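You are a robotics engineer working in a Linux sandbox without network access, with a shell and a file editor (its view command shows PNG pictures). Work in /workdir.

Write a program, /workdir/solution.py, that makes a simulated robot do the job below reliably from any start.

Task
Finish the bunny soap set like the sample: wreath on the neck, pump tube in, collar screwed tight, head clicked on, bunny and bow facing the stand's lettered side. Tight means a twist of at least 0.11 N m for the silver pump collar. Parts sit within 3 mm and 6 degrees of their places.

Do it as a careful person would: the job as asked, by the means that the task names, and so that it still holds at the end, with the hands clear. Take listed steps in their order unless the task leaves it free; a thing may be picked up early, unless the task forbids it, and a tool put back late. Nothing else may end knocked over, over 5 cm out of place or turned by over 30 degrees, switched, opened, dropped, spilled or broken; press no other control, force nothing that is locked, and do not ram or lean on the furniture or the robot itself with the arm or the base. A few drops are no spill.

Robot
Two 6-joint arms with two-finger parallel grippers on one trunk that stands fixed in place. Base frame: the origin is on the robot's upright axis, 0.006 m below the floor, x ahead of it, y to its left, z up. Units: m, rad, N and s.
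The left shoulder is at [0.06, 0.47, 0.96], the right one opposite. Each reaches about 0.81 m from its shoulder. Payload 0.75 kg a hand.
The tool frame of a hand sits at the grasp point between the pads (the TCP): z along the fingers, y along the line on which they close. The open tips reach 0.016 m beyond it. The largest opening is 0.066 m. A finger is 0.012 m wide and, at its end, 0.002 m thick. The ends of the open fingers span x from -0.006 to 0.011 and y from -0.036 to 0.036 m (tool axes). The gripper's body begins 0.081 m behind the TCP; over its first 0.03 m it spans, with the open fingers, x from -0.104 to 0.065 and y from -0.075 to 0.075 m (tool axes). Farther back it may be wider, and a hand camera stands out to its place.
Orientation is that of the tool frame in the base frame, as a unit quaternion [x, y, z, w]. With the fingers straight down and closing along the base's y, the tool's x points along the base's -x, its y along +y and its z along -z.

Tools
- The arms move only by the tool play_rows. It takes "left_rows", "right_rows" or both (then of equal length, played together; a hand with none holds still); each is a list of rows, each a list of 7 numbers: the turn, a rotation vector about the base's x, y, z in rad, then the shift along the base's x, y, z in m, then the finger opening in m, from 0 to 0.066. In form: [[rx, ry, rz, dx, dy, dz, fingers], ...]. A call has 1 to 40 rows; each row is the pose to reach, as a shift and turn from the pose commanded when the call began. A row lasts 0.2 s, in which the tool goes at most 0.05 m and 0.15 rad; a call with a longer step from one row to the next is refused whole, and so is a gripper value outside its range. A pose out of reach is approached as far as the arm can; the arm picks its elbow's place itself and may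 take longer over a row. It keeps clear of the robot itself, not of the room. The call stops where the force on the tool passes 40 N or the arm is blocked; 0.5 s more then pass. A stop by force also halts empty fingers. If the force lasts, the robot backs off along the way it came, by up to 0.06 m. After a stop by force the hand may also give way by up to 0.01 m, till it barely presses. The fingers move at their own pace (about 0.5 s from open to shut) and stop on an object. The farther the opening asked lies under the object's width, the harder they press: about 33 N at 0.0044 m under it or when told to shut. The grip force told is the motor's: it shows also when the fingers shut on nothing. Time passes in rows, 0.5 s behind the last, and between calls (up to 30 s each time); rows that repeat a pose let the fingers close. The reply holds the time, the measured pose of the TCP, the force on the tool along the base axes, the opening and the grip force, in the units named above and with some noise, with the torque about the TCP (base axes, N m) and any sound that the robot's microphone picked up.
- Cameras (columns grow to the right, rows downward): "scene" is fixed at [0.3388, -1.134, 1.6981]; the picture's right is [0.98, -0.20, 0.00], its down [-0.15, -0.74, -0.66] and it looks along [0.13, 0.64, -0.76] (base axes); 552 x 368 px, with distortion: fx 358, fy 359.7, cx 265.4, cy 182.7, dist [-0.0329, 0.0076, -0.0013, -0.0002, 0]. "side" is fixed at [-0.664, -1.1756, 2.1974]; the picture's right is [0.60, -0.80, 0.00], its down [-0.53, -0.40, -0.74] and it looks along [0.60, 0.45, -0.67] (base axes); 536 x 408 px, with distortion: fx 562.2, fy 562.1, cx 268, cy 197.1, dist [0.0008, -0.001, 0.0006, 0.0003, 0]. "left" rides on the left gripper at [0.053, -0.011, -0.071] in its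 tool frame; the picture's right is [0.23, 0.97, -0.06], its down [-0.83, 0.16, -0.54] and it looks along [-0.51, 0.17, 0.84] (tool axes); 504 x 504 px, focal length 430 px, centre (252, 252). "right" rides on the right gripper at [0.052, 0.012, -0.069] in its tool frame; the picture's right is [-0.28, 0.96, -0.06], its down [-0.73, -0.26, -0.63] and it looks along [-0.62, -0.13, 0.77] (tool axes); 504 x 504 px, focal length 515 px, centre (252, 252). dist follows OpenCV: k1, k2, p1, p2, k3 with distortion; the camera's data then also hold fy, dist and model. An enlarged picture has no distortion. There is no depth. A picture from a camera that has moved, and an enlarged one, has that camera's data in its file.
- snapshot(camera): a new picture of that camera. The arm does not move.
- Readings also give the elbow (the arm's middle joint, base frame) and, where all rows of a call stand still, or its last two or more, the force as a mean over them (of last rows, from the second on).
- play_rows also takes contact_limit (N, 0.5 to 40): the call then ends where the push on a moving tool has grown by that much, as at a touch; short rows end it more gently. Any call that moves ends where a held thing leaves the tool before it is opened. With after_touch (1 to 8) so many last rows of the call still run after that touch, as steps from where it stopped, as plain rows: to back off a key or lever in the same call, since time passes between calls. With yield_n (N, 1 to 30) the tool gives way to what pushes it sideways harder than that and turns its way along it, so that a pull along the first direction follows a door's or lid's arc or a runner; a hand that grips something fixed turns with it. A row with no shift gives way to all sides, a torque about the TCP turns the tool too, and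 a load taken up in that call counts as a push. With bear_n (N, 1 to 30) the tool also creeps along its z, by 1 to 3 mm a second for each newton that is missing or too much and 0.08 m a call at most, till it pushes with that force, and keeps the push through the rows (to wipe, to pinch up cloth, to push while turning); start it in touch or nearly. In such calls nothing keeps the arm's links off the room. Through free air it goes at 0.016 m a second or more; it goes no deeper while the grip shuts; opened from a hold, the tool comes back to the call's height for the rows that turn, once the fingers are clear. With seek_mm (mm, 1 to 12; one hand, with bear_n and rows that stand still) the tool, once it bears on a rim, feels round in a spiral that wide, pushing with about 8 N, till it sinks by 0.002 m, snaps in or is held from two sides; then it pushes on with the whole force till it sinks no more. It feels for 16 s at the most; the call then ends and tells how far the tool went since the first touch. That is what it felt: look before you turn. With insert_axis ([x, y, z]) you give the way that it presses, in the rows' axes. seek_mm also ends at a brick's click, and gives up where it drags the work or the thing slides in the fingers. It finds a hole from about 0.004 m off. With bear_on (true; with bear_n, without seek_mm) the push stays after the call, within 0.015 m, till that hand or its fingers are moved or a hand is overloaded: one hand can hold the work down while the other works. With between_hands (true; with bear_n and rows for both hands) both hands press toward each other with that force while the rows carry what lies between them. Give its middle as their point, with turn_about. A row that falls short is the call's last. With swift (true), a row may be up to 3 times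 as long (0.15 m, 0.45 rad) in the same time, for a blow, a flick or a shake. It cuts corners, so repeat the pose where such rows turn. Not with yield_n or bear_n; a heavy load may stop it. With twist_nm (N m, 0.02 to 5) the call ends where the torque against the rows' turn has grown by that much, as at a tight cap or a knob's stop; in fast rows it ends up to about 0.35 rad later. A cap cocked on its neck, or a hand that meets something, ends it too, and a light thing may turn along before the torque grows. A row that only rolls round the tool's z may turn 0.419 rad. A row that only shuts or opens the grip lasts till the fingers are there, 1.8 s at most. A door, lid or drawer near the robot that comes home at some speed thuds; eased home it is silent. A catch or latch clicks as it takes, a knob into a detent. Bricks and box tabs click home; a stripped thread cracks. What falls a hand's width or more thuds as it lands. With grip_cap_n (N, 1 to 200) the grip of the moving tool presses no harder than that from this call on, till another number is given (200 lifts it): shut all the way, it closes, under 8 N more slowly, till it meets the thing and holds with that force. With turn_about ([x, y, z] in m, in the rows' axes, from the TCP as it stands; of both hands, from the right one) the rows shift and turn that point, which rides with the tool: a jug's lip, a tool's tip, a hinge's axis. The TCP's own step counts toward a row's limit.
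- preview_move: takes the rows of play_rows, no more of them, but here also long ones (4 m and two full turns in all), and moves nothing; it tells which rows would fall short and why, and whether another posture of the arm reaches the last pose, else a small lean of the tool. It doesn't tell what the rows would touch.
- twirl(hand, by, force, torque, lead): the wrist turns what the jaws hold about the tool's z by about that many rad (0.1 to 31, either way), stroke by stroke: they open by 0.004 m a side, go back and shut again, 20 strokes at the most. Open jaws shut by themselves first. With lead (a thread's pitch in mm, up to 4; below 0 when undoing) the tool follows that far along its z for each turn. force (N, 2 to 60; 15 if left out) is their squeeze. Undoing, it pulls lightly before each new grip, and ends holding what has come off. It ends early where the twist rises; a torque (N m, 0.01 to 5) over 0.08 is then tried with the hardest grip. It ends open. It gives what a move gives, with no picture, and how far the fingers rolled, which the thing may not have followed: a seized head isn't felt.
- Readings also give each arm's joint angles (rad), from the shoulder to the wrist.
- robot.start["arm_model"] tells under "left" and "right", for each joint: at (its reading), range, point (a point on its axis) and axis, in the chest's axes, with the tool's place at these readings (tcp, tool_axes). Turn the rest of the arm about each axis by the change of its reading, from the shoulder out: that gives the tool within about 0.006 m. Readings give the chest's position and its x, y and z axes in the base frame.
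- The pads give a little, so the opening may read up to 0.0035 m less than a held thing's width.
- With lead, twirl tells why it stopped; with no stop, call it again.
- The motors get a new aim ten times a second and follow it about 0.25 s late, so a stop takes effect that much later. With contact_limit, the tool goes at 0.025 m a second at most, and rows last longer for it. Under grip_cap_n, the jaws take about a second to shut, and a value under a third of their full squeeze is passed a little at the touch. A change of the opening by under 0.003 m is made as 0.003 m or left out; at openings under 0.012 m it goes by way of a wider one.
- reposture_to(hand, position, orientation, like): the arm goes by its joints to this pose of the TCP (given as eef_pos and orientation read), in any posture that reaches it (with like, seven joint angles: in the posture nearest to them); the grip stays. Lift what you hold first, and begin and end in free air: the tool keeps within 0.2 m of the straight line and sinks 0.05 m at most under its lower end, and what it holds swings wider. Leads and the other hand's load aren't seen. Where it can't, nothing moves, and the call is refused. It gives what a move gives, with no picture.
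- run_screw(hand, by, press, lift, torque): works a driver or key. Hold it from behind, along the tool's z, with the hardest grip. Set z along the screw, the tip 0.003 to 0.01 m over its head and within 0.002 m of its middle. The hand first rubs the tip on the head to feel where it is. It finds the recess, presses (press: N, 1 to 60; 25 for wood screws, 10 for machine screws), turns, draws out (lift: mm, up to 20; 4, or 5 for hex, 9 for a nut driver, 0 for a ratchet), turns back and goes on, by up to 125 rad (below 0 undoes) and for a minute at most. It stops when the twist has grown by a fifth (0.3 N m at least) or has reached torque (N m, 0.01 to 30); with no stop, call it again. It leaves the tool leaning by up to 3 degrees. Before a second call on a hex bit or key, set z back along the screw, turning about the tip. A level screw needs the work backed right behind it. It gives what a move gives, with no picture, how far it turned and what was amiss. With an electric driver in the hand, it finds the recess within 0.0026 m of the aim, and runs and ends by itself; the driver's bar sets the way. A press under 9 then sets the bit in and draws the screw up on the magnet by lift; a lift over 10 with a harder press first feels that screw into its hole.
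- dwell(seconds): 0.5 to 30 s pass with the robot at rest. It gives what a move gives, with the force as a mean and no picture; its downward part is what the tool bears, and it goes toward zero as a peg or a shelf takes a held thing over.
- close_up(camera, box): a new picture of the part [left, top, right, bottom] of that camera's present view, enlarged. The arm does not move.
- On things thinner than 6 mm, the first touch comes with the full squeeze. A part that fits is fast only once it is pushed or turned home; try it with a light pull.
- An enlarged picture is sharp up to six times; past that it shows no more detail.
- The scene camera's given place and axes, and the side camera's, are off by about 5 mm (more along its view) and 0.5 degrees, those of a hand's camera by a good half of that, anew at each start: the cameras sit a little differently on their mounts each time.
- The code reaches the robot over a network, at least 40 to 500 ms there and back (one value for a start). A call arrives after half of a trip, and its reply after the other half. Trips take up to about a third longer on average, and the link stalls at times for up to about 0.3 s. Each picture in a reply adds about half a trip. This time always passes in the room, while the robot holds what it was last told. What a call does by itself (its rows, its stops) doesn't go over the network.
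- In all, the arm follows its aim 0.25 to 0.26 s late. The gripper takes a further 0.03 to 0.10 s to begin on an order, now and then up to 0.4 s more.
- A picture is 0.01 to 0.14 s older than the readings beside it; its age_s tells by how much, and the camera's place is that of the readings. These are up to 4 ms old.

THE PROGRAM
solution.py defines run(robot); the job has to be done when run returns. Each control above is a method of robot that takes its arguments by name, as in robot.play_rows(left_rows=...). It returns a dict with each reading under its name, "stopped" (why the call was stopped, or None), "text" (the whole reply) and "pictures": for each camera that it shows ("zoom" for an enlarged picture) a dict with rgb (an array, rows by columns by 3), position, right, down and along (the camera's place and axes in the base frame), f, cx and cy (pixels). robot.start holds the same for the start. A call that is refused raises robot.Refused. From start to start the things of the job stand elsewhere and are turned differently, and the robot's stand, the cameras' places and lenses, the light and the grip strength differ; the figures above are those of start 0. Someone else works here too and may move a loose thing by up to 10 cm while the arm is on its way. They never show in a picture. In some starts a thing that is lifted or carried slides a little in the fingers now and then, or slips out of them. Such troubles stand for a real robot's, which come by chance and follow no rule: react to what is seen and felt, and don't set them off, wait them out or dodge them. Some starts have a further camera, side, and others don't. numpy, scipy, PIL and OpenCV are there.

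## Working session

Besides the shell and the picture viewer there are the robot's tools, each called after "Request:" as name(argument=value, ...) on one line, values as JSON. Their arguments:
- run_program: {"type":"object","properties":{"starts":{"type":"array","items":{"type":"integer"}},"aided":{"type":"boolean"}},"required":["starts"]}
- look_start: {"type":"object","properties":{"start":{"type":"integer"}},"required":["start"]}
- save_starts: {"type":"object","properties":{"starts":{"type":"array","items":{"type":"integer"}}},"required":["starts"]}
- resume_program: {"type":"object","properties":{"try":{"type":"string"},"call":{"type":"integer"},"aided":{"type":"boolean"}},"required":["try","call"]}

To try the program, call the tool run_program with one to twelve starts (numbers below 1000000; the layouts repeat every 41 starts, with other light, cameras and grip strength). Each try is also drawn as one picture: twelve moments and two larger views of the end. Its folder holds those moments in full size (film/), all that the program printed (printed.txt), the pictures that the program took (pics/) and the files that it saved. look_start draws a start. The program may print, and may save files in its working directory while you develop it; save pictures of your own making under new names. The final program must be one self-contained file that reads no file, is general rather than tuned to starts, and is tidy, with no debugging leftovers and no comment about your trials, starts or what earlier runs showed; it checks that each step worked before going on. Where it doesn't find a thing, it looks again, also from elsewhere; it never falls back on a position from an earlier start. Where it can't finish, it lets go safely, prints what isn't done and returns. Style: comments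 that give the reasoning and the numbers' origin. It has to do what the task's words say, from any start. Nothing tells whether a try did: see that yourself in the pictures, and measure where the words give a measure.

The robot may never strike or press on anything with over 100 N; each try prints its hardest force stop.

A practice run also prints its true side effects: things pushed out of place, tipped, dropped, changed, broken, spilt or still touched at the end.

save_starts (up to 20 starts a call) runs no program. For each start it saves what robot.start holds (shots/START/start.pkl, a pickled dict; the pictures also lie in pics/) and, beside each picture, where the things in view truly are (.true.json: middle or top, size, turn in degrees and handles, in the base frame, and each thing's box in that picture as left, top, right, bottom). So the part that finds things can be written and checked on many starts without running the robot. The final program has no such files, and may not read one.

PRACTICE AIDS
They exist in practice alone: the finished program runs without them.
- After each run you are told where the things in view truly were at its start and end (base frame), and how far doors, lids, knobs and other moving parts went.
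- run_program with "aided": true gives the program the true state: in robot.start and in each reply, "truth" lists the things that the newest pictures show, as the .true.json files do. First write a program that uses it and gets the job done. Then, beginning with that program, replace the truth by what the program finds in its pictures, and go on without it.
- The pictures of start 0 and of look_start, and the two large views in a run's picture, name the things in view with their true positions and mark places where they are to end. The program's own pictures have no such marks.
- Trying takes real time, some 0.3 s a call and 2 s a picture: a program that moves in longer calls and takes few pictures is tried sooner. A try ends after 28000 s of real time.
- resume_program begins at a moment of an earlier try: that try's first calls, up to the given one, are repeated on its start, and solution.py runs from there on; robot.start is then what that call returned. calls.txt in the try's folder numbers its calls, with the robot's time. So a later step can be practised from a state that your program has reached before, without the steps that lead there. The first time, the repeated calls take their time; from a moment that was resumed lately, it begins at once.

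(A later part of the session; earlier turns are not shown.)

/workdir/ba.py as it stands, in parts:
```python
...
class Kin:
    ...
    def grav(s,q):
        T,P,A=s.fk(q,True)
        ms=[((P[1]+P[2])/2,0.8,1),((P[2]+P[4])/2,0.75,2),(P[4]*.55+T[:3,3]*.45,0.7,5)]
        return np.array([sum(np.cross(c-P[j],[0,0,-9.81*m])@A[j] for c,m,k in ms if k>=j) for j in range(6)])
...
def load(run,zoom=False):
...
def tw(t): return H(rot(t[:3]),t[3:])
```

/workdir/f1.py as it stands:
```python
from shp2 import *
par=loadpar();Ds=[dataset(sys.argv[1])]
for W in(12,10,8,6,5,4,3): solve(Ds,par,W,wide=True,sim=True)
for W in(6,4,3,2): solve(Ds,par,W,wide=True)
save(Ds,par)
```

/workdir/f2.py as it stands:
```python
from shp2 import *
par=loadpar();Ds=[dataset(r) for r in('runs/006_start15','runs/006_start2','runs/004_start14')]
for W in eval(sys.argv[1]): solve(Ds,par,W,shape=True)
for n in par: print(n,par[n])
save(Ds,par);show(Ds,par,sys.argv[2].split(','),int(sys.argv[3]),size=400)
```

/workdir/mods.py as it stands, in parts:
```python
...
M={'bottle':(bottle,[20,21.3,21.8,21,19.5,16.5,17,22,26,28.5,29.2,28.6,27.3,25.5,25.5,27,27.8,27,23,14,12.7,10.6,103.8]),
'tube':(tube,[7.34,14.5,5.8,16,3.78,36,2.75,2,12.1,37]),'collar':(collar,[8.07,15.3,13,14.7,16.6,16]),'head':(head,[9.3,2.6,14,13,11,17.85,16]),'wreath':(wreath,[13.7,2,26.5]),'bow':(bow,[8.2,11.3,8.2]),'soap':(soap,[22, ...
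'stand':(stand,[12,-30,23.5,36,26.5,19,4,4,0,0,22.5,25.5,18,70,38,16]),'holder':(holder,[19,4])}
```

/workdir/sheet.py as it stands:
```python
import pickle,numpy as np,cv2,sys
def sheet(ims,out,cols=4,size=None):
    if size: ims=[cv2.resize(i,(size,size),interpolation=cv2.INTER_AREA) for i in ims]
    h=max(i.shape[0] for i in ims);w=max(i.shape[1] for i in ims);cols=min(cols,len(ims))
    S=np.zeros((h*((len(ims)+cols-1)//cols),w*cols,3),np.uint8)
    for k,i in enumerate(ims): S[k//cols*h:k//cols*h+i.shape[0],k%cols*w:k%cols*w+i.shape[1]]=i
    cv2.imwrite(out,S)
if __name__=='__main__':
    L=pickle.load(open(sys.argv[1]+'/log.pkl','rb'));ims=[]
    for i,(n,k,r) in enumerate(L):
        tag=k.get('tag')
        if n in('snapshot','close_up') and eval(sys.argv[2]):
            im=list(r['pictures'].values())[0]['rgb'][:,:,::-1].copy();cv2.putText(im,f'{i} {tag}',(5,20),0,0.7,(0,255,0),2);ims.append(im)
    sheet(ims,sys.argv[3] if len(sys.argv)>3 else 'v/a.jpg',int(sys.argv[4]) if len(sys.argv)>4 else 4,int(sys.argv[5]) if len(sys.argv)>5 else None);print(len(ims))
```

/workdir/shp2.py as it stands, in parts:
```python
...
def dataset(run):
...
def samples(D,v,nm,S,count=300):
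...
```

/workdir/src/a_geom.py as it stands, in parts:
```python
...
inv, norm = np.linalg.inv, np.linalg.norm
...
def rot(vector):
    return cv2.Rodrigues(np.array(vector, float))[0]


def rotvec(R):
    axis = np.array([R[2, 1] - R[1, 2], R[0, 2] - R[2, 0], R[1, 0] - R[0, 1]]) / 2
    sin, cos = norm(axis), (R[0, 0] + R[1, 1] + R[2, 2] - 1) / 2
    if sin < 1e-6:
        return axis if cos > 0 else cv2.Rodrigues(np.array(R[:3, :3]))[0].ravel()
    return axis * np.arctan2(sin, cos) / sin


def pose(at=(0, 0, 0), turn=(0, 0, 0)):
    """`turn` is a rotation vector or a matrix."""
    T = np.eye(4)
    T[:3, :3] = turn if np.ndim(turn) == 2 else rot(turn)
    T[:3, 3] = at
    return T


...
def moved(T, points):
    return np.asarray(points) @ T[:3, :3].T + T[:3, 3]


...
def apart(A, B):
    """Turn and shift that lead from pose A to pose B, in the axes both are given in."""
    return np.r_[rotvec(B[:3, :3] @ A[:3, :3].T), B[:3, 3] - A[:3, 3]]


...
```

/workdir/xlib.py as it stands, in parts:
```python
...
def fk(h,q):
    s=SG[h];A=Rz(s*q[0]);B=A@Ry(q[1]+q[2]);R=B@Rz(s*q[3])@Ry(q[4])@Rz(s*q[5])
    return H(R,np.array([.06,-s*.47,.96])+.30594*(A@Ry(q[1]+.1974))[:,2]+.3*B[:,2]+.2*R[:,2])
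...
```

View /workdir/v/a.jpg

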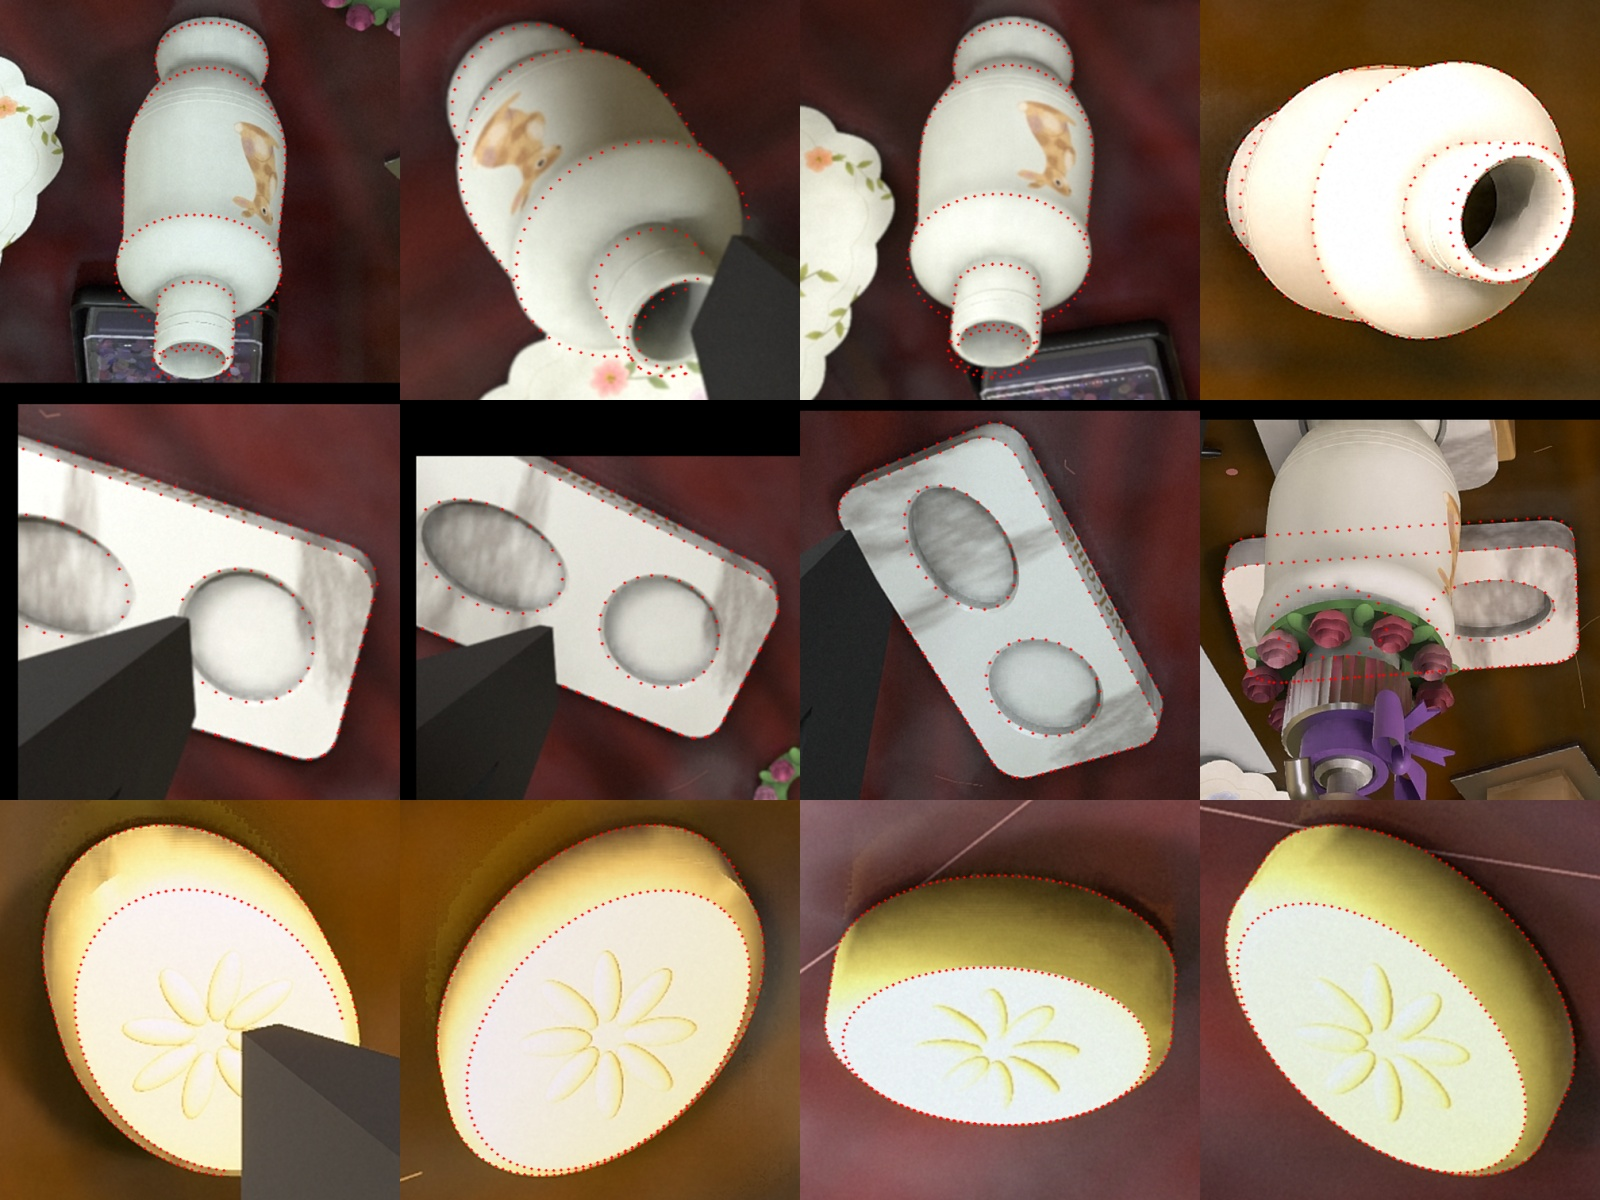

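```bash
cd /workdir; cat >> shp2.py <<'E'
def field(rgb):
    I=cv2.GaussianBlur(rgb.astype(np.float32),(0,0),.8);gx,gy=cv2.Sobel(I,-1,1,0)/8,cv2.Sobel(I,-1,0,1)/8
    a,b=(gx*gx-gy*gy).sum(2),2*(gx*gy).sum(2);m=np.sqrt(np.hypot(a,b));th=np.arctan2(b,a)/2;y,x=np.indices(m.shape,np.float32)
    pk=(m>=cv2.remap(m,x+np.cos(th),y+np.sin(th),1))&(m>=cv2.remap(m,x-np.cos(th),y-np.sin(th),1));s=pk*m*m/(m*m+36)
    return cv2.GaussianBlur(np.dstack([s*np.cos(2*th),s*np.sin(2*th)]),(0,0),1.2)*3
def gs(F,u,n,w,R):
    F=np.pad(F,((R,R),(R,R),(0,0)));S=0
    for (x,y),(a,b),k in zip(np.round(u).astype(int),n,w): S=S+F[y:y+2*R+1,x:x+2*R+1]@np.float32([a*a-b*b,2*a*b])*k
    j=np.unravel_index(S.argmax(),S.shape);return S.max()/w.sum(),np.array(j[::-1])-R
def align(D,par):
    from scipy.optimize import least_squares
    S={n:M[n][0](par[n]) for n in M};A=[];st=D['st']
    for v in D['Wd']:
        F=field(v['p']['rgb'])
        for n in('stand','soap','bottle','collar','bow','wreath'):
            r=samples(D,v,n,S,150)
            if r is None: continue
            T,P,t,w,u,nn,c,g=r;sc,d=gs(F,u,nn,w,50)
            if sc>.3: A.append((v['k'],moved(st['Ts'][v['k']],c.mean(0)),c.mean(0)[:2]/c.mean(0)[2]+d/v['p']['f']))
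    c0=np.array([.4,0,.8]);sp_=lambda x,p:(p-c0)@rot(x[:3]).T*(1+x[6])+c0+x[3:6];sim=lambda x,T:pose(sp_(x,T[:3,3]),rot(x[:3])@T[:3,:3])
    def res(x):
        c=np.array([moved(inv(sim(x,st['Ts'][k])),P) for k,P,_ in A]);return ((c[:,:2]/c[:,2:]-np.array([a[2] for a in A]))*460).ravel()
    x=np.zeros(7)
    for f in(20,5,2): x=least_squares(res,x,loss='cauchy',f_scale=f,x_scale='jac').x
    print('align',len(A),x*1e3,np.percentile(abs(res(x)),[50,75,90]));st['Ts']=np.array([sim(x,T) for T in st['Ts']]);st['X']=sp_(x,st['X'])
E
sed -i 's/^for W in(12,10,8,6,5,4,3)/align(Ds[0],par)\nfor W in(5,4,3)/; s/^for W in(6,4,3,2)/for W in(4,3,3,2,2,1.5)/' f1.py; sed -i 's/\[19,4\]/[20,2.8]/; s/\[12,-30,23.5,36,26.5,19,/[12,-32,23.2,34,26.5,19.2,/' mods.py; rm par.json runs/*/ds.pkl
export OMP_NUM_THREADS=1; (python3 f1.py runs/006_start15 | sed -n '1p;$p' & python3 f1.py runs/006_start2 |  sed -n '1p;$p'; wait;python3 f1.py runs/004_start14 |  sed -n '1p;$p' & python3 f1.py runs/005_start14 |  sed -n '1p;$p'; wait; python3 f1.py runs/005_start13 |  sed -n '1p;$p' & python3 f1.py runs/005_start10 |  sed -n '1p;$p'; wait)
python3 f2.py 2,2,1.5,1.5,1,1,1,.7,.7,.7 bottle,head,collar 4 | tail -n 10
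cat > a5.py <<'E'
from shp2 import *
np.set_printoptions(precision=1)
D=dataset(sys.argv[1])
for h in('left','right'):
  for v in sorted([v for v in D['Wd'] if v['h']==h and D['st']['sd'][v['k']].max()<.002],key=lambda v:v['q'][5])[::2]:
    E=D['st']['Ts'][v['k']]@inv(v['T']);tt=E@v['tool'];az=v['q'][0]*(1 if h=='right' else -1);Z=rot([0,0,-az])
    print(h[0],v['q'],'rot(arm)',Z@rotvec(E[:3,:3])*1e3,'tcp',Z@(tt[:3,3]-v['tool'][:3,3])*1e3,'wrist',Z@((tt-v['tool'])@[0,0,-.2,1])[:3]*1e3,v['dq'].astype(int))
E
python3 a5.py runs/006_start2
```

```text
align 156 [-9.58  4.29 -0.38 -3.36 -3.21 -3.52 14.16] [0.33 0.5  0.7 ]
1.5 {'bottle': 0.81, 'tube': 0.9, 'collar': 0.87, 'head': 0.82, 'wreath': 0.95, 'bow': 0.94, 'soap': 0.94, 'stand': 0.88, 'holder': 0.92}
align 196 [ 24.89 -14.02   2.62   1.38   8.32   2.26   0.32] [0.36 0.63 0.96]
1.5 {'bottle': 0.76, 'tube': 0.76, 'collar': 0.78, 'head': 0.72, 'wreath': 0.93, 'bow': 0.91, 'soap': 0.9, 'stand': 0.78, 'holder': 0.83}
align 77 [ -9.02 -15.55  23.37   9.75   3.85   0.5   -2.77] [0.48 0.96 1.86]
1.5 {'bottle': 0.75, 'tube': 0.92, 'collar': 0.94, 'head': 0.88, 'wreath': 0.9, 'bow': 0.92, 'soap': 0.93, 'stand': 0.83, 'holder': 0.96}
align 265 [-16.24 -14.27  22.07   7.28   0.08  -0.22  -8.57] [0.48 0.84 1.4 ]
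1.5 {'bottle': 0.8, 'tube': 0.88, 'collar': 0.86, 'head': 0.91, 'wreath': 0.94, 'bow': 0.93, 'soap': 0.9, 'stand': 0.88, 'holder': 0.94}
align 198 [ 10.33 -15.76  14.23   5.24   5.14   1.43   0.99] [0.34 0.56 0.81]
1.5 {'bottle': 0.78, 'tube': 0.86, 'collar': 0.87, 'head': 0.88, 'wreath': 0.97, 'bow': 0.92, 'soap': 0.89, 'stand': 0.93, 'holder': 0.88}
align 245 [ 9.27  4.59 -4.31  0.21  4.42 -2.39  2.57] [0.4  0.65 0.96]
1.5 {'bottle': 0.79, 'tube': 0.84, 'collar': 0.79, 'head': 0.78, 'wreath': 0.95, 'bow': 0.89, 'soap': 0.91, 'stand': 0.85, 'holder': 0.89}
0.7 {'bottle': 0.85, 'tube': 0.96, 'collar': 0.94, 'head': 0.81, 'wreath': 0.94, 'bow': 0.83, 'soap': 0.97, 'stand': 0.84, 'holder': 0.95}
bottle [ 19.8   21.8   22.17  21.74  20.72  18.05  18.21  23.09  26.33  28.78  29.44  28.7   27.42  26.64  19.12  27.06  28.08  27.08  23.24  15.27  12.63  10.4  103.71]
tube [ 7.38 14.5   5.84 16.03  3.81 36.03  2.74  2.   12.22 37.09]
collar [ 8.01 15.34 13.   14.78 16.56 16.07]
head [ 9.53  2.54 14.86 13.37 11.14 17.5  15.15]
wreath [13.65  2.01 26.5 ]
bow [ 8.11 11.56  8.97]
soap [19.16 23.69 25.17 24.94 25.11 22.89 22.04]
stand [ 12.46 -31.84  23.29  34.05  26.44  19.72   4.     4.    -0.47   0.03  22.5   25.5   18.    70.19  38.16  15.94]
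holder [20.16  3.3 ]
l [ 0.6  0.3  1.2  0.1  1.8 -1.4] rot(arm) [  0.1 -11.6  53.5] tcp [ 4.6  0.8 -3.6] wrist [ 1.5  2.5 -3.2] [ 1  1 -1  1  1 -1]
l [ 0.8  0.6  0.7 -0.2  1.9 -1.3] rot(arm) [ -4.7 -22.   47. ] tcp [ 5.2  1.9 -2.9] wrist [ 2.2  3.1 -2.6] [ 1  1 -1 -1  1  1]
l [ 0.5  0.   1.8  0.2  1.2 -1.1] rot(arm) [-15.9  -5.9  59.5] tcp [ 3.3  2.4 -1.8] wrist [-0.3  3.2 -2.7] [-1  1  1  1 -1 -1]
l [ 0.9  0.3  1.2  0.1  1.6 -0.7] rot(arm) [-5.3 -7.8 54.7] tcp [ 3.3  1.2 -2.5] wrist [ 0.6  1.6 -2.7] [-1 -1 -1  1  1 -1]
l [ 0.7 -0.   1.9 -0.1  1.3 -0.7] rot(arm) [ -2.6 -18.9  56.4] tcp [ 1.4  2.7 -3.1] wrist [-1.7  3.7 -2.9] [-1 -1  1  1 -1  1]
l [ 0.9  0.5  0.9 -0.3  1.9 -0.3] rot(arm) [  2.8 -27.   44.9] tcp [ 0.   3.7 -2.4] wrist [-2.8  4.1 -1.9] [-1 -1  1  1 -1  1]
l [0.9 0.  1.6 0.  1.4 0.5] rot(arm) [-10.8 -10.4  55. ] tcp [-2.4  1.  -3.2] wrist [-4.9  1.7 -3.6] [-1 -1  1 -1 -1 -1]
l [0.8 0.3 1.2 0.2 1.9 0.6] rot(arm) [10.2 -5.3 52.3] tcp [-3.9  0.8 -2.6] wrist [-6.4  1.8 -2. ] [ 1  1 -1 -1  1  1]
l [ 1.   0.5  1.  -0.2  1.8  0.8] rot(arm) [  4.1 -19.1  49.1] tcp [-3.3  0.7 -3. ] wrist [-5.5  1.3 -2.6] [-1  1 -1 -1  1  1]
l [1.  0.6 0.9 0.2 1.6 1. ] rot(arm) [-7.1 -0.1 55.1] tcp [-3.3 -1.4 -3.5] wrist [-5.5 -0.7 -3.8] [-1  1 -1  1  1 -1]
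l [ 1.2  0.2  1.5 -0.2  1.4  1.1] rot(arm) [ -5.8 -21.   51.8] tcp [-3.9 -1.3 -3.8] wrist [-5.9 -0.6 -3.7] [ 1  1  1 -1 -1  1]
l [1.2 0.6 0.7 0.  1.8 1.8] rot(arm) [-8.1 -7.5 51.7] tcp [-2.5 -4.9 -3.5] wrist [-4.5 -3.8 -3.7] [ 1  1 -1  1  1  1]
r [ 0.6 -0.   1.6  0.   1.7 -1.2] rot(arm) [ 37.9 -14.3 -22.1] tcp [-4.2 -1.1  4.6] wrist [-7.2 -8.9  4.6] [-1 -1  1  1  1 -1]
r [ 0.6  0.4  1.2 -0.2  1.8 -1.1] rot(arm) [ 36.7 -15.6 -19.4] tcp [-4.1 -1.1  3.7] wrist [-6.5 -9.   5.6] [-1 -1  1 -1 -1 -1]
r [ 0.7  0.3  1.3 -0.   1.7 -1. ] rot(arm) [ 35.9 -14.2 -24.7] tcp [-4.3 -0.1  4.8] wrist [-7.  -8.2  5.6] [-1 -1  1 -1 -1 -1]
r [ 0.8  0.3  1.2 -0.2  1.9 -0.6] rot(arm) [ 36.4 -17.4 -15.8] tcp [-5.8  1.9  3.5] wrist [-8.5 -5.7  5.6] [ 1  1 -1 -1  1  1]
r [ 0.8  0.2  1.4 -0.1  1.6 -0.5] rot(arm) [ 38.9 -16.1 -23. ] tcp [-6.   2.4  3.6] wrist [-8.7 -5.5  4.7] [ 1 -1  1 -1 -1 -1]
r [ 0.7  0.4  1.1 -0.   1.9 -0.3] rot(arm) [ 34.8 -15.6 -22.2] tcp [-4.8  2.2  4.9] wrist [-7.6 -5.8  6.1] [-1  1 -1 -1  1 -1]
r [ 1.   0.6  0.9 -0.2  1.9 -0.1] rot(arm) [ 36.2 -16.5 -18. ] tcp [-5.   4.1  4.3] wrist [-7.6 -3.7  6.1] [ 1  1  1  1 -1 -1]
r [ 1.   0.6  0.7 -0.2  2.1 -0. ] rot(arm) [ 35.4 -16.5 -11.4] tcp [-4.8  3.9  4.2] wrist [-7.6 -3.4  6. ] [ 1  1 -1 -1  1  1]
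r [0.9 0.4 1.1 0.1 1.8 0.6] rot(arm) [ 39.1 -13.3 -20.5] tcp [-3.1  5.3  6.4] wrist [-6.3 -3.   5.7] [ 1  1 -1  1  1  1]
r [0.8 0.3 1.2 0.1 1.7 1.1] rot(arm) [ 38.3 -13.2 -23.2] tcp [-0.9  6.6  6.4] wrist [-4.1 -1.2  5.6] [-1  1 -1  1  1 -1]
r [ 1.1  0.5  1.1 -0.   1.5  1.2] rot(arm) [ 41.3 -16.9 -21.8] tcp [-1.8  7.1  5.4] wrist [-5.  -0.7  5.3] [ 1 -1  1 -1 -1  1]
```

```bash
cd /workdir
cat > a6.py <<'E'
from shp2 import *
from scipy.optimize import least_squares
np.set_printoptions(precision=1)
if not os.path.exists('kinset.pkl'):
    out=[]
    for r in('006_start15','006_start2','005_start14','005_start13','005_start10','004_start14'):
        D=dataset('runs/'+r)
        for h in('left','right'): out.append((r,h,D['kin'][h],[dict({k:v[k] for k in('i','T','q','dq','tool','F')},true=D['st']['Ts'][v['k']],sd=D['st']['sd'][v['k']]) for v in D['Wd'] if v['h']==h and D['st']['sd'][v['k']].max()<.0012]))
    pickle.dump(out,open('kinset.pkl','wb'))
for r,h,kin,V in pickle.load(open('kinset.pkl','rb')):
    for v in V: v['g']=kin.grav(v['q']);v['F0']=inv(kin.fk(v['q']))@v['tool'];v['M']=inv(v['tool'])@v['T']
    sig=np.r_[[.03]*6,[.006]*3,[.004]*3,[.01]*6];n=len(sig);js=np.array([.003,.003,.003,.01,.01,.01])
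    def res(x):
        t=x[:n]*sig;o=[]
        for v,e in zip(V,x[n:].reshape(-1,6)*js):
            T=kin.fk(v['q']+t[:6]+t[12:18]*v['g']+e)@v['F0']@v['M']@ba.tw(t[6:12]);A=pose((0,0,.3));o.append(apart(T@A,v['true']@A)/[.001,.001,.001,.0002,.0002,.0002])
        return np.r_[np.ravel(o),x]
    x=least_squares(res,np.zeros(n+6*len(V)),max_nfev=4,method='lm' if 0 else 'trf',x_scale=100).x;t=x[:n]*sig*1e3;e=x[n:].reshape(-1,6)*js*1e3
    print(r,h,len(V),'off',t[:6],'cam',t[6:12],'sag',t[13:17],'jres',e.std(0),'rest',res(x)[:6*len(V)].std().round(2))
    if r=='006_start2' and h=='left' or r=='005_start13' and h=='right':
        for v,k in list(zip(V,e))[:14]: print('    ',k,v['dq'].astype(int),v['g'][3:5]*100,v['q'][3:])
E
OMP_NUM_THREADS=1 python3 a6.py
```

```text
006_start15 left 25 off [ -1.4   2.3  -0.9 -12.8   9.6  12.4] cam [ 2.6 -0.6 -1.2 -0.1  1.6 -4.3] sag [ 0.  -1.4  1.3 -0.7] jres [2.2 2.  1.6 2.  1.8 2.9] rest 0.3
006_start15 right 22 off [ 22.8 -23.6  -7.1 -12.  -34.   -1.6] cam [ 1.9 -1.2 -0.5 -2.2 -6.9  3.5] sag [2.3 2.9 0.4 2.5] jres [3.4 2.4 2.7 2.  3.  3. ] rest 0.61
006_start2 left 22 off [  1.3 -11.6   5.6   5.7 -15.   52.5] cam [-1.4  2.2 -1.5  4.4 -2.   2.7] sag [ 0.8  1.3 -0.4 -0.1] jres [1.5 1.3 1.2 0.9 1.  1.9] rest 0.27
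     [-2.4 -0.1 -1.6  1.8 -0.1 -2.9] [ 1  1 -1  1  1 -1] [ -4.1 -10.5] [ 0.1  1.8 -1.4]
     [ 0.6 -0.4  1.3 -0.5 -0.2 -0.2] [-1 -1  1  1 -1  1] [16.3 -6. ] [-0.3  1.9 -0.3]
     [-2.  -2.1  2.6  1.2 -1.8 -2.7] [-1  1 -1  1 -1  1] [-13.5   1.3] [0.2 1.7 1.5]
     [ 1.7  1.6 -0.6 -2.1  0.8  3.2] [ 1 -1  1 -1 -1 -1] [6.2 5.7] [-0.1  1.3  0.6]
     [-1.7 -1.1  0.6  0.8 -1.5 -1.5] [-1  1 -1  1  1 -1] [ 4.5 -4.6] [-0.1  1.5 -1.2]
     [-1.4 -0.7  1.7  1.2 -1.3 -0.3] [ 1  1 -1 -1  1  1] [ 7.5 -3.5] [-0.1  1.6  1.9]
     [ 0.   0.9 -0.2 -0.  -0.7  1.5] [-1 -1  1  1 -1 -1] [-9.5  0. ] [0.2 1.3 1.1]
     [ 0.5  1.1 -2.  -0.1  1.4  0.8] [ 1  1  1  1  1 -1] [ 4.4 -8.3] [-0.1  1.6 -0.7]
     [-2.4 -2.2 -0.   1.  -0.  -1.3] [-1 -1  1  1 -1 -1] [1.  9.6] [-0.   1.3 -1.3]
     [-1.  -0.3  0.2  0.8 -1.1 -2.9] [ 1  1 -1 -1  1  1] [ 9.  -1.8] [-0.2  1.9 -1.3]
     [ 0.5 -0.9  0.7 -0.3  0.4  2.3] [-1 -1  1  1 -1  1] [ 3.4 -3.1] [-0.1  1.3 -0.7]
     [ 1.   0.9 -0.4  0.2  1.4  1.6] [ 1  1 -1 -1  1  1] [12.3 -4.8] [-0.2  1.6  0.9]
     [ 1.   0.5  0.9 -0.2 -1.2 -0.3] [ 1  1 -1  1  1  1] [-2.9  3.4] [0.  1.8 1.8]
     [ 2.1  1.5 -0.9 -1.7  0.2  2.9] [-1 -1  1 -1 -1 -1] [2.1 6.7] [-0.   1.4  0.7]
006_start2 right 15 off [-10.6 -17.4   8.1  38.1  -8.2  11.4] cam [-0.7  0.6  1.   0.6 -3.4 -4.3] sag [ 0.8 -0.5  0.2  1.4] jres [1.3 0.7 0.8 0.8 1.2 1.3] rest 0.13
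005_start14 left 30 off [ -2.   -4.8  10.7  10.7 -10.1  28.7] cam [-3.2 -0.1 -2.2  3.   0.4  4.9] sag [ 0.2 -1.8 -1.   1.3] jres [0.9 0.6 0.9 0.7 1.2 0.7] rest 0.18
005_start14 right 29 off [ 23.4  25.  -22.8 -90.    8.  -41.7] cam [ 4.4 -0.1 -2.5  0.6  4.4  2.4] sag [-1.2  5.1  0.5 -5.4] jres [3.2 1.7 2.  1.2 2.7 2.7] rest 0.4
005_start13 left 32 off [ -0.3  14.4 -16.5 -17.9  22.9   9.2] cam [5.2 3.  2.4 1.1 3.7 1.8] sag [-0.8  3.8 -1.8 -3.4] jres [1.9 1.1 1.8 1.3 2.1 1.4] rest 0.29
005_start13 right 28 off [ 19.8  -6.1   0.7 -24.9 -20.3 -76.1] cam [ 2.6 -0.  -3.1 -1.3 -1.7 -0.7] sag [ 0.8  0.6 -1.4  2.2] jres [2.2 2.  1.6 1.9 2.2 2.2] rest 0.41
     [-3.3 -0.3  0.9  4.9 -2.7 -2. ] [-1  1 -1  1  1 -1] [-11.8 -23.7] [0.2 2.  0.3]
     [-1.  -1.4  1.7 -0.1 -0.7 -3.2] [-1  1 -1 -1  1 -1] [  3. -15.] [-0.1  2.1 -0.7]
     [-2.  -2.5  2.8  0.6 -1.8 -2.4] [ 1 -1  1  1 -1  1] [0.5 5.5] [-0.   1.5  1.1]
     [ 0.7 -2.5  0.6 -2.2 -2.6  0.8] [-1 -1  1  1  1 -1] [-9.2 -5.3] [ 0.1  1.6 -1. ]
     [ 2.9  0.9 -2.1 -0.7  1.3  3.5] [ 1 -1  1 -1 -1  1] [-2.7 -2. ] [ 0.   1.6 -0.2]
     [ 0.5 -4.   0.9 -1.8  1.5  1.5] [-1 -1  1 -1 -1 -1] [-2.3  4. ] [ 0.   1.4 -0.8]
     [ 2.9 -0.8 -0.8 -1.   0.9  3.5] [-1 -1  1 -1 -1 -1] [-0.6 -4.1] [ 0.   1.5 -0.6]
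     [-0.7 -0.7 -0.1  1.5 -0.2 -0.2] [-1 -1  1 -1 -1 -1] [ -4.6 -12. ] [ 0.1  1.7 -0.1]
     [ 0.5  1.5 -1.4  2.1 -0.2  0.4] [-1 -1  1 -1  1 -1] [ -2.  -14.5] [0.  2.  0.2]
     [ 1.1  1.4 -0.8 -1.4  1.3  1.4] [ 1 -1  1 -1 -1  1] [4.7 2.9] [-0.1  1.4  0.5]
     [ 0.7 -1.3  0.7 -0.  -1.9  0.5] [-1  1 -1  1  1 -1] [ -5.4 -13.3] [ 0.1  1.8 -0.8]
     [-3.8 -3.   3.8  1.2 -1.9 -4.4] [ 1  1 -1 -1 -1  1] [2.5 0.8] [-0.   1.7  1. ]
     [-2.1  0.3  1.5 -0.6 -3.6 -2.8] [ 1 -1  1  1 -1 -1] [-5.7 -2.9] [0.1 1.7 0.7]
     [-4.5 -3.4  4.3  2.6 -3.9 -4.4] [-1  1 -1  1  1  1] [-9.9 -4.7] [0.2 1.8 1.2]
005_start10 left 31 off [-25.2  10.9 -25.5  28.9  38.3  23.2] cam [ 2.  -2.6 -2.   2.   2.2  4. ] sag [-0.4  3.8 -0.4 -4.3] jres [4.8 3.8 3.1 4.5 6.  4.9] rest 0.95
005_start10 right 22 off [  9.1 -22.8  31.7  -1.3 -31.2   2.5] cam [ 1.7 -2.1 -0.3 -3.1 -5.1  4.8] sag [ 1.1 -7.2  2.3  3.9] jres [1.9 2.  2.9 1.6 2.8 1.9] rest 0.59
004_start14 left 15 off [ -1.4  -4.1   3.9  10.6 -12.4  29.4] cam [-2.8  1.5 -1.2  3.5  0.6  4. ] sag [ 0.3  0.5 -0.7 -0.7] jres [0.9 0.7 0.8 1.  1.9 1.3] rest 0.13
004_start14 right 8 off [ 26.2  13.4 -10.5 -90.6  18.4 -39.9] cam [ 5.7  1.6 -1.2  0.7  1.5  8.3] sag [-0.9  0.9 -1.   1.2] jres [2.5 3.3 4.6 2.  5.4 3. ] rest 0.62
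```

```bash
cd /workdir; cat > a7.py <<'E'
from shp2 import *
from scipy.optimize import least_squares
np.set_printoptions(precision=1)
for r,h,kin,V in pickle.load(open('kinset.pkl','rb'))[:10]:
    for v in V: v['g']=kin.grav(v['q']);v['F0']=inv(kin.fk(v['q']))@v['tool'];v['M']=inv(v['tool'])@v['T']
    print(r,h,len(V))
    for name,m in(('indep',(0,0,0,0)),('+sag',(1,0,0,0)),('+dq',(1,1,0,0)),('+gsign',(1,0,1,0)),('+base',(1,0,0,1))):
        sig=np.r_[[.03]*6,[.006]*3,[.004]*3,[.01]*6,[.01*m[0]]*12,[.01*m[1]]*12,[.01*m[2]]*12,[.005*m[3]]*3]+1e-9
        def res(x):
            t=x*sig;o=[]
            for v in V:
                e=t[18:30].reshape(2,6)*v['g']+t[30:42].reshape(2,6)*v['dq']+t[42:54].reshape(2,6)*np.tanh(v['g']/.03)
                T=kin.fk(v['q']+t[:6]+e[0])@v['F0'];T[:3,3]=(kin.fk(v['q']+t[12:18]+e[1])@v['F0'])[:3,3]+t[54:];o.append(apart(T,v['true']@inv(v['M']@ba.tw(t[6:12])))/[.001,.001,.001,.0003,.0003,.0003])
            return np.r_[np.ravel(o),x]
        x=least_squares(res,np.zeros(len(sig)),max_nfev=4,x_scale=100).x;t=x*sig*1e3;e=res(x)[:6*len(V)].reshape(-1,6).std(0)*[1,1,1,.3,.3,.3]
        print('   ',name,np.round(e,2).tolist(),*( ('rot',t[:6],'pos',t[12:18],'cam',t[6:12]) if name=='indep' else ('pos',t[12:18],t[19:23],t[25:29]) if name=='+sag' else ()))
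E
OMP_NUM_THREADS=1 python3 a7.py
```

```text
006_start15 left 25
    indep [1.77, 0.92, 0.78, 0.33, 0.53, 0.74] rot [ 10.7   0.1   0.1 -13.7   6.8  23.3] pos [  3.2  -7.2   3.2 -22.9  -1.8   1. ] cam [ 3.9 -1.1 -3.3 -0.1  0.9 -3. ]
    +sag [1.54, 0.67, 0.79, 0.29, 0.49, 0.72] pos [  2.8   1.   14.3 -22.5   4.7   1. ] [-0.5 -1.5  8.9 -7.3] [ -0.6  -5.  -11.6  10.8]
    +dq [1.49, 0.69, 0.77, 0.29, 0.47, 0.72]
    +gsign [1.54, 0.64, 0.79, 0.29, 0.49, 0.72]
    +base [1.54, 0.67, 0.79, 0.24, 0.33, 0.74]
006_start15 right 22
    indep [0.71, 0.52, 0.29, 0.66, 0.96, 0.65] rot [  2.8   2.5   2.5 -12.  -50.4 -20.2] pos [ 12.6   8.9  -1.4   6.2 -25.4   1.2] cam [ 3.2 -1.5 -2.  -2.1 -2.5 -2.6]
    +sag [0.62, 0.49, 0.3, 0.62, 0.94, 0.52] pos [ 12.7  -3.9  13.5   6.2 -29.2   1. ] [0.4 2.9 0.6 1.4] [ 0.9 -4.2 26.6 14.2]
    +dq [0.57, 0.44, 0.29, 0.62, 0.71, 0.53]
    +gsign [0.57, 0.47, 0.3, 0.63, 0.74, 0.54]
    +base [0.62, 0.49, 0.3, 0.18, 0.19, 0.23]
006_start2 left 22
    indep [1.03, 0.59, 0.86, 0.26, 0.38, 0.39] rot [ -4.7   1.5   1.5   6.6 -15.9  46.6] pos [-1.3  1.   3.1 10.7 -7.3  0.4] cam [-2.2  3.4 -0.7  4.3 -1.3  1.2]
    +sag [0.93, 0.57, 0.85, 0.25, 0.39, 0.35] pos [-1.1 -2.8 12.8 10.4 -8.9  0.5] [-0.2  0.7 -4.2 -4.7] [ 0.4 -2.7  1.8  1. ]
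    +dq [0.6, 0.6, 0.8, 0.25, 0.33, 0.34]
    +gsign [0.92, 0.56, 0.85, 0.24, 0.39, 0.34]
    +base [0.93, 0.57, 0.85, 0.24, 0.19, 0.34]
006_start2 right 15
    indep [0.32, 0.5, 0.31, 0.32, 0.24, 0.58] rot [-11.2  -1.   -1.   38.9 -13.4  11.1] pos [-7.7 -5.5  2.6 29.6 -0.8  0.1] cam [ 0.7  0.3  0.8  1.  -2.  -5.4]
    +sag [0.32, 0.5, 0.31, 0.35, 0.23, 0.4] pos [ -7.7 -14.1  15.3  30.3  -4.7   0.1] [ 0.1  0.5  0.3 -0.2] [ 0.8 -3.1  9.2  2.8]
    +dq [0.3, 0.42, 0.32, 0.3, 0.23, 0.39]
    +gsign [0.3, 0.5, 0.31, 0.34, 0.23, 0.39]
    +base [0.32, 0.5, 0.31, 0.14, 0.13, 0.23]
005_start14 left 30
    indep [0.43, 0.46, 0.24, 0.14, 0.22, 0.22] rot [ -2.7   2.1   2.1  11.  -12.2  28.2] pos [-2.8  1.4  2.1 11.9 -5.4  0.6] cam [-4.2  0.1 -2.4  2.9  1.2  4.1]
    +sag [0.3, 0.37, 0.22, 0.15, 0.18, 0.19] pos [-2.7 -1.3  5.5 11.6 -7.6  0.7] [-0.2  1.7 -2.6 -2. ] [ 0.2 -0.5 -1.1 -7.7]
    +dq [0.3, 0.37, 0.21, 0.15, 0.17, 0.19]
    +gsign [0.29, 0.36, 0.22, 0.14, 0.17, 0.2]
    +base [0.3, 0.37, 0.22, 0.13, 0.15, 0.17]
005_start14 right 29
    indep [1.04, 1.05, 1.06, 0.68, 0.57, 1.01] rot [ 21.9   3.    3.  -91.4  13.9 -43.7] pos [ 20.7   3.6  -3.9 -79.9  -3.9   0.3] cam [ 4.3  1.1 -2.1  0.   0.8  6.2]
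    +sag [0.7, 0.82, 1.07, 0.56, 0.53, 0.49] pos [ 20.6  18.7 -58.  -81.    2.2   0.4] [-0.   4.4 11.  -6.3] [ -1.   16.2 -45.1 -16.9]
    +dq [0.73, 0.78, 0.98, 0.55, 0.51, 0.49]
    +gsign [0.71, 0.81, 1.07, 0.55, 0.47, 0.46]
    +base [0.7, 0.82, 1.07, 0.23, 0.23, 0.19]
005_start13 left 32
    indep [0.81, 0.67, 0.34, 0.45, 0.56, 0.63] rot [  3.7  -0.2  -0.2 -16.7  28.5  12.1] pos [ -1.8   0.7  -2.9 -12.2  15.7   1.8] cam [4.9 4.7 3.2 1.1 1.3 3.8]
    +sag [0.64, 0.69, 0.36, 0.41, 0.54, 0.45] pos [ -2.6  12.4 -28.1 -10.8  21.9   1.5] [-0.1  1.5 -3.9 -2.7] [ -0.8   6.8 -19.2   1.6]
    +dq [0.63, 0.68, 0.36, 0.42, 0.5, 0.43]
    +gsign [0.64, 0.68, 0.36, 0.42, 0.54, 0.44]
    +base [0.64, 0.69, 0.36, 0.18, 0.17, 0.25]
005_start13 right 28
    indep [1.26, 0.59, 0.73, 0.44, 0.59, 0.54] rot [  3.7   2.    2.  -25.5 -25.9 -91.8] pos [ 13.7   7.6  -1.9 -13.6 -12.3  -1.1] cam [ 4.6 -0.7 -4.3 -0.7  0.  -2.8]
    +sag [1.11, 0.57, 0.73, 0.36, 0.61, 0.43] pos [ 13.2  -2.   11.3 -12.2 -15.2  -1.1] [-0.2 -2.7 -6.7 -1.9] [ 0.8 -3.8 19.9  9.7]
    +dq [1.02, 0.61, 0.7, 0.37, 0.58, 0.41]
    +gsign [1.05, 0.58, 0.71, 0.34, 0.53, 0.43]
    +base [1.11, 0.57, 0.73, 0.2, 0.2, 0.42]
005_start10 left 31
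    indep [1.16, 0.99, 1.41, 0.77, 0.9, 0.73] rot [ 0.2 -5.1 -5.1 29.7 43.8 46.7] pos [-16.4  -9.2  -2.5  15.2  24.4   2.3] cam [ 1.6  2.2 -1.1  3.   0.1  8.1]
    +sag [1.01, 0.96, 1.41, 0.74, 0.85, 0.65] pos [-17.6   3.1  -9.7  18.1  28.5   2.4] [0.3 1.3 4.  3.7] [ -0.8   1.4 -32.9  -5.8]
    +dq [1.03, 0.89, 1.31, 0.75, 0.82, 0.63]
    +gsign [1.02, 0.93, 1.41, 0.75, 0.85, 0.64]
    +base [1.01, 0.96, 1.41, 0.24, 0.28, 0.49]
005_start10 right 22
    indep [0.77, 0.59, 0.26, 0.49, 0.66, 0.92] rot [  3.2  -1.4  -1.4  -2.7 -36.8  -2.7] pos [ 15.1   4.2  -3.6 -14.4 -11.1   0.6] cam [ 3.3 -0.1  0.5 -3.  -1.1  0.4]
    +sag [0.65, 0.43, 0.29, 0.35, 0.59, 0.47] pos [ 13.1  -8.8  47.2  -7.7 -17.5  -0.3] [ 0.   1.3  6.5 -0. ] [  0.9 -13.8  31.2  -4. ]
    +dq [0.51, 0.4, 0.27, 0.35, 0.57, 0.46]
    +gsign [0.61, 0.45, 0.29, 0.37, 0.54, 0.41]
    +base [0.65, 0.43, 0.29, 0.14, 0.21, 0.32]
```

```bash
cd /workdir; cat > a7.py <<'E'
from shp2 import *
from scipy.optimize import least_squares
np.set_printoptions(precision=1)
tot={}
for r,h,kin,V in pickle.load(open('kinset.pkl','rb'))[:10]:
    for v in V: v['g']=kin.grav(v['q']);v['F0']=inv(kin.fk(v['q']))@v['tool'];v['M']=inv(v['tool'])@v['T']
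    qm=np.mean([v['q'] for v in V],0)
    for name,m in(('base',(0,0,0,0,0)),('+sag',(1,0,0,0,0)),('+dq',(1,1,0,0,0)),('+gsign',(1,0,1,0,0)),('+brot',(1,0,0,1,0)),('+gain',(1,0,0,0,1)),('all',(1,1,1,1,1))):
        sig=np.r_[[.03]*6,[.006]*3,[.004]*3,[.02]*3,[.02*m[3]]*3,[.01*m[0]]*6,[.01*m[1]]*6,[.01*m[2]]*6,[.01*m[4]]*6]+1e-9
        def res(x):
            t=x*sig;o=[]
            for v in V:
                e=t[18:24]*v['g']+t[24:30]*v['dq']+t[30:36]*np.tanh(v['g']/.03)+t[36:42]*(v['q']-qm)
                T=pose(t[12:15])@pose([.3,0,.9],t[15:18])@pose([-.3,0,-.9])@kin.fk(v['q']+t[:6]+e)@v['F0'];o.append(apart(T,v['true']@inv(v['M']@ba.tw(t[6:12])))/[.001,.001,.001,.0003,.0003,.0003])
            return np.r_[np.ravel(o),x]
        x=least_squares(res,np.zeros(len(sig)),max_nfev=4,x_scale=100).x;t=x*sig*1e3;e=res(x)[:6*len(V)].reshape(-1,6).std(0)*[1,1,1,.3,.3,.3];tot.setdefault(name,[]).append(e)
        if name=='+sag': print(r[-7:],h[0],np.round(e,2).tolist(),'off',t[:6],'cam',t[6:12],'base',t[12:15],'sag',t[19:23])
for k,e in tot.items(): print(k,np.round(np.mean(e,0),2).tolist())
E
OMP_NUM_THREADS=1 python3 a7.py
```

```text
start15 l [1.89, 0.56, 0.74, 0.34, 0.41, 0.81] off [  6.5  -2.7  23.1 -13.9   7.7  19.9] cam [ 4.1 -1.1 -2.5 -0.4  0.7 -3.2] base [3.6 0.4 1.3] sag [-0.  -6.7  6.9  4. ]
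start15 r [0.63, 0.49, 0.31, 0.15, 0.2, 0.23] off [  3.   -0.4  -7.3 -12.1 -49.9 -19.7] cam [ 3.3 -1.2 -2.1 -3.5 -3.4 -0.2] base [-9.5  1.1  0.6] sag [ 0.4  3.3  1.6 -0.4]
_start2 l [0.94, 0.63, 0.85, 0.26, 0.19, 0.37] off [ -3.3   0.6   3.5   6.8 -16.9  47.7] cam [-2.3  3.5 -0.8  4.5 -1.2  1.7] base [-2.8  0.3  0.3] sag [ 0.  -0.1 -4.5 -3.5]
_start2 r [0.36, 0.52, 0.33, 0.14, 0.16, 0.21] off [-10.7  -1.2  -1.3  39.1 -13.5  11.6] cam [ 0.8  0.2  0.7  1.  -1.1 -5.3] base [-1.9 -3.3  0.7] sag [-0.3  0.7  0.2 -2.8]
start14 l [0.33, 0.4, 0.21, 0.14, 0.16, 0.18] off [ -2.4   0.2   4.1  11.2 -12.2  28.4] cam [-4.   0.2 -2.3  2.8  0.9  4.9] base [-0.6  0.9  0.7] sag [-0.  -0.  -2.5  0.2]
start14 r [0.84, 0.85, 1.2, 0.25, 0.36, 0.23] off [ 23.8   1.7 -12.  -91.3  16.6 -42.7] cam [ 3.9  0.8 -1.4 -0.7 -0.1  5.9] base [2.7 5.5 0.8] sag [ 0.2  4.1  7.7 -1.4]
start13 l [0.68, 0.75, 0.4, 0.16, 0.22, 0.34] off [  5.1   2.3 -10.2 -16.1  28.4  13.5] cam [4.9 5.  3.4 0.6 1.6 1.9] base [ 4.1 -0.7 -0.9] sag [ 0.1  2.3 -3.1 -3.1]
start13 r [1.21, 0.65, 0.74, 0.22, 0.24, 0.6] off [  6.1   5.6 -24.1 -24.7 -25.2 -89.6] cam [ 4.3 -1.2 -4.4 -1.7  0.6 -1.9] base [-7.   1.6 -0.4] sag [ 0.1  6.8 -6.7 -8.7]
start10 l [1.2, 1.54, 1.19, 0.45, 0.34, 0.81] off [ -5.6  -6.8 -15.2  28.6  43.5  42.1] cam [ 1.6  0.5 -1.   1.8  0.6  5.5] base [ 8.6  2.7 -0.8] sag [0.5 2.9 3.2 5.9]
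start10 r [0.68, 0.51, 0.39, 0.19, 0.22, 0.42] off [  2.   -0.3  17.8  -2.9 -35.3  -4.3] cam [ 2.5  0.1  1.1 -4.6 -1.1  3.4] base [-7.9 -0.8 -0.1] sag [-0.  -6.7  7.9  7.8]
base [1.0, 0.75, 0.62, 0.24, 0.24, 0.44]
+sag [0.88, 0.69, 0.64, 0.23, 0.25, 0.42]
+dq [0.85, 0.66, 0.63, 0.22, 0.24, 0.41]
+gsign [0.87, 0.68, 0.64, 0.23, 0.25, 0.42]
+brot [0.51, 0.47, 0.4, 0.17, 0.2, 0.19]
+gain [0.87, 0.68, 0.61, 0.22, 0.24, 0.41]
all [0.5, 0.45, 0.38, 0.15, 0.18, 0.17]
```

```bash
cd /workdir
sed -i "s/if name=='+sag': print/if name=='+brot': print/; s/'base',t\[12:15\]/'base',t[12:18]/; s/for name,m in((.*/for name,m in(('nosag',(0,0,0,1,0)),('+brot',(1,0,0,1,0))):/" a7.py; OMP_NUM_THREADS=1 python3 a7.py
python3 - <<'E'
import pickle,cv2,numpy as np
from sheet import sheet
ims=[]
for r in('006_start15','006_start2'):
    L=pickle.load(open(f'runs/{r}/log.pkl','rb'));F=[(i,x) for i,x in enumerate(L) if x[1].get('tag')=='fing']
    print([(L[i-1][2][x[1]['camera']+'_opening'],L[i-1][2][x[1]['camera']+'_gripper_force']) for i,x in F])
    for k in ((0,2,4,5) if r[-1]=='5' else (8,10,12,13)):
        im=list(F[k][1][2]['pictures'].values())[0]['rgb'][:,:,::-1];ims.append((255*(im/255.)**.5).astype(np.uint8))
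sheet(ims,'v/a.jpg',4)
E
```

```text
start15 l [1.01, 0.62, 0.24, 0.17, 0.3, 0.24] off [  3.8  -8.1   7.9 -21.4   9.6  20.1] cam [ 2.3 -0.9 -1.5 -0.2  0.8 -3.9] base [ 0.3 -1.  -3.4  1.7 11.4 -1.6] sag [-0.3 -2.6  0.1  0.3]
start15 r [0.52, 0.38, 0.23, 0.14, 0.2, 0.21] off [  4.8  -2.3   1.1 -10.4 -49.8 -19.8] cam [ 2.9 -1.  -1.8 -3.5 -3.3 -0.4] base [-8.3  0.2 -1.1 -3.5 -0.2 -1.8] sag [0.2 0.6 0.  0.8]
_start2 l [0.51, 0.53, 0.46, 0.24, 0.18, 0.17] off [ -2.3   3.7   7.1  10.2 -16.9  47.6] cam [-1.2  3.  -1.   4.5 -1.3  1.9] base [-1.   0.8  2.1 -0.8 -6.2  1.3] sag [ 0.  -0.8 -1.4 -1.3]
_start2 r [0.33, 0.42, 0.23, 0.15, 0.12, 0.18] off [ -7.7  -0.2  -8.5  37.2 -12.9  11.5] cam [ 1.6 -0.2  0.5  1.  -1.2 -5. ] base [-1.  -3.4  2.5  3.9 -0.3 -3.1] sag [ 0.   2.7  1.3 -2.3]
start14 l [0.3, 0.38, 0.21, 0.14, 0.16, 0.17] off [ -1.8   0.6   2.7  11.6 -12.3  28.6] cam [-3.8 -0.  -2.3  2.8  0.9  5. ] base [-0.2  1.1  1.1 -0.2 -1.   0.6] sag [-0.   0.5 -1.8  0.3]
start14 r [0.62, 0.58, 1.12, 0.24, 0.28, 0.2] off [ 18.3  -5.6 -11.6 -91.1  16.4 -41.7] cam [ 1.6  1.3 -1.  -0.6  0.3  4.8] base [ -0.6   5.7  -6.  -10.1   7.2   6.5] sag [-0.2  3.7 -3.8 -4.9]
start13 l [0.56, 0.52, 0.3, 0.17, 0.18, 0.17] off [  2.4   3.2  -2.9 -14.1  28.5  13.5] cam [5.6 3.9 3.  0.6 1.6 2.1] base [ 3.5 -1.1 -0.4  0.7 -3.3 -2.5] sag [ 0.  -0.  -1.8 -0.2]
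start13 r [0.39, 0.37, 0.28, 0.13, 0.15, 0.19] off [  5.6  11.2 -10.3 -18.6 -25.1 -90. ] cam [ 6.7 -0.1 -3.6 -1.7  0.4 -1.4] base [ -4.9   0.8   2.3   0.4 -10.7  -0. ] sag [-0.   2.6 -0.9 -3.9]
start10 l [0.42, 0.57, 0.5, 0.15, 0.2, 0.14] off [-6.2 -9.7 -5.2 22.  44.1 40.6] cam [-0.4  3.4 -0.3  1.8  0.9  4.8] base [ 6.1  1.3 -3.4 -1.5 11.6 -0.5] sag [ 0.2 -0.5 -1.2  1.3]
start10 r [0.43, 0.37, 0.42, 0.17, 0.22, 0.24] off [  3.8  -4.9   4.6  -5.5 -34.1  -4.3] cam [ 1.2 -0.9 -0.1 -4.6 -0.8  2.7] base [-8.3 -0.9 -3.4 -2.1  7.6 -2. ] sag [-0.1 -3.1  1.5  2.7]
nosag [0.55, 0.46, 0.4, 0.17, 0.2, 0.2]
+brot [0.51, 0.47, 0.4, 0.17, 0.2, 0.19]
[(0.0661, 0.0), (0.0501, 0.0), (0.035, 0.0), (0.0199, 0.0), (0.0101, 0.0), (0.0, 25.8), (0.03, 0.1), (0.0661, 0.1), (0.0661, 0.1), (0.0501, 0.1), (0.035, 0.1), (0.0199, 0.0), (0.0101, 0.0), (0.0, 25.5), (0.03, 0.0), (0.0661, 0.0)]
[(0.066, 0.0), (0.05, 0.0), (0.035, 0.1), (0.02, 0.1), (0.01, 0.1), (0.0, 26.4), (0.03, 0.0), (0.066, 0.0), (0.066, 0.0), (0.05, 0.2), (0.035, 0.0), (0.02, 0.1), (0.01, 0.0), (0.0, 25.9), (0.03, 0.1), (0.066, 0.0)]
```

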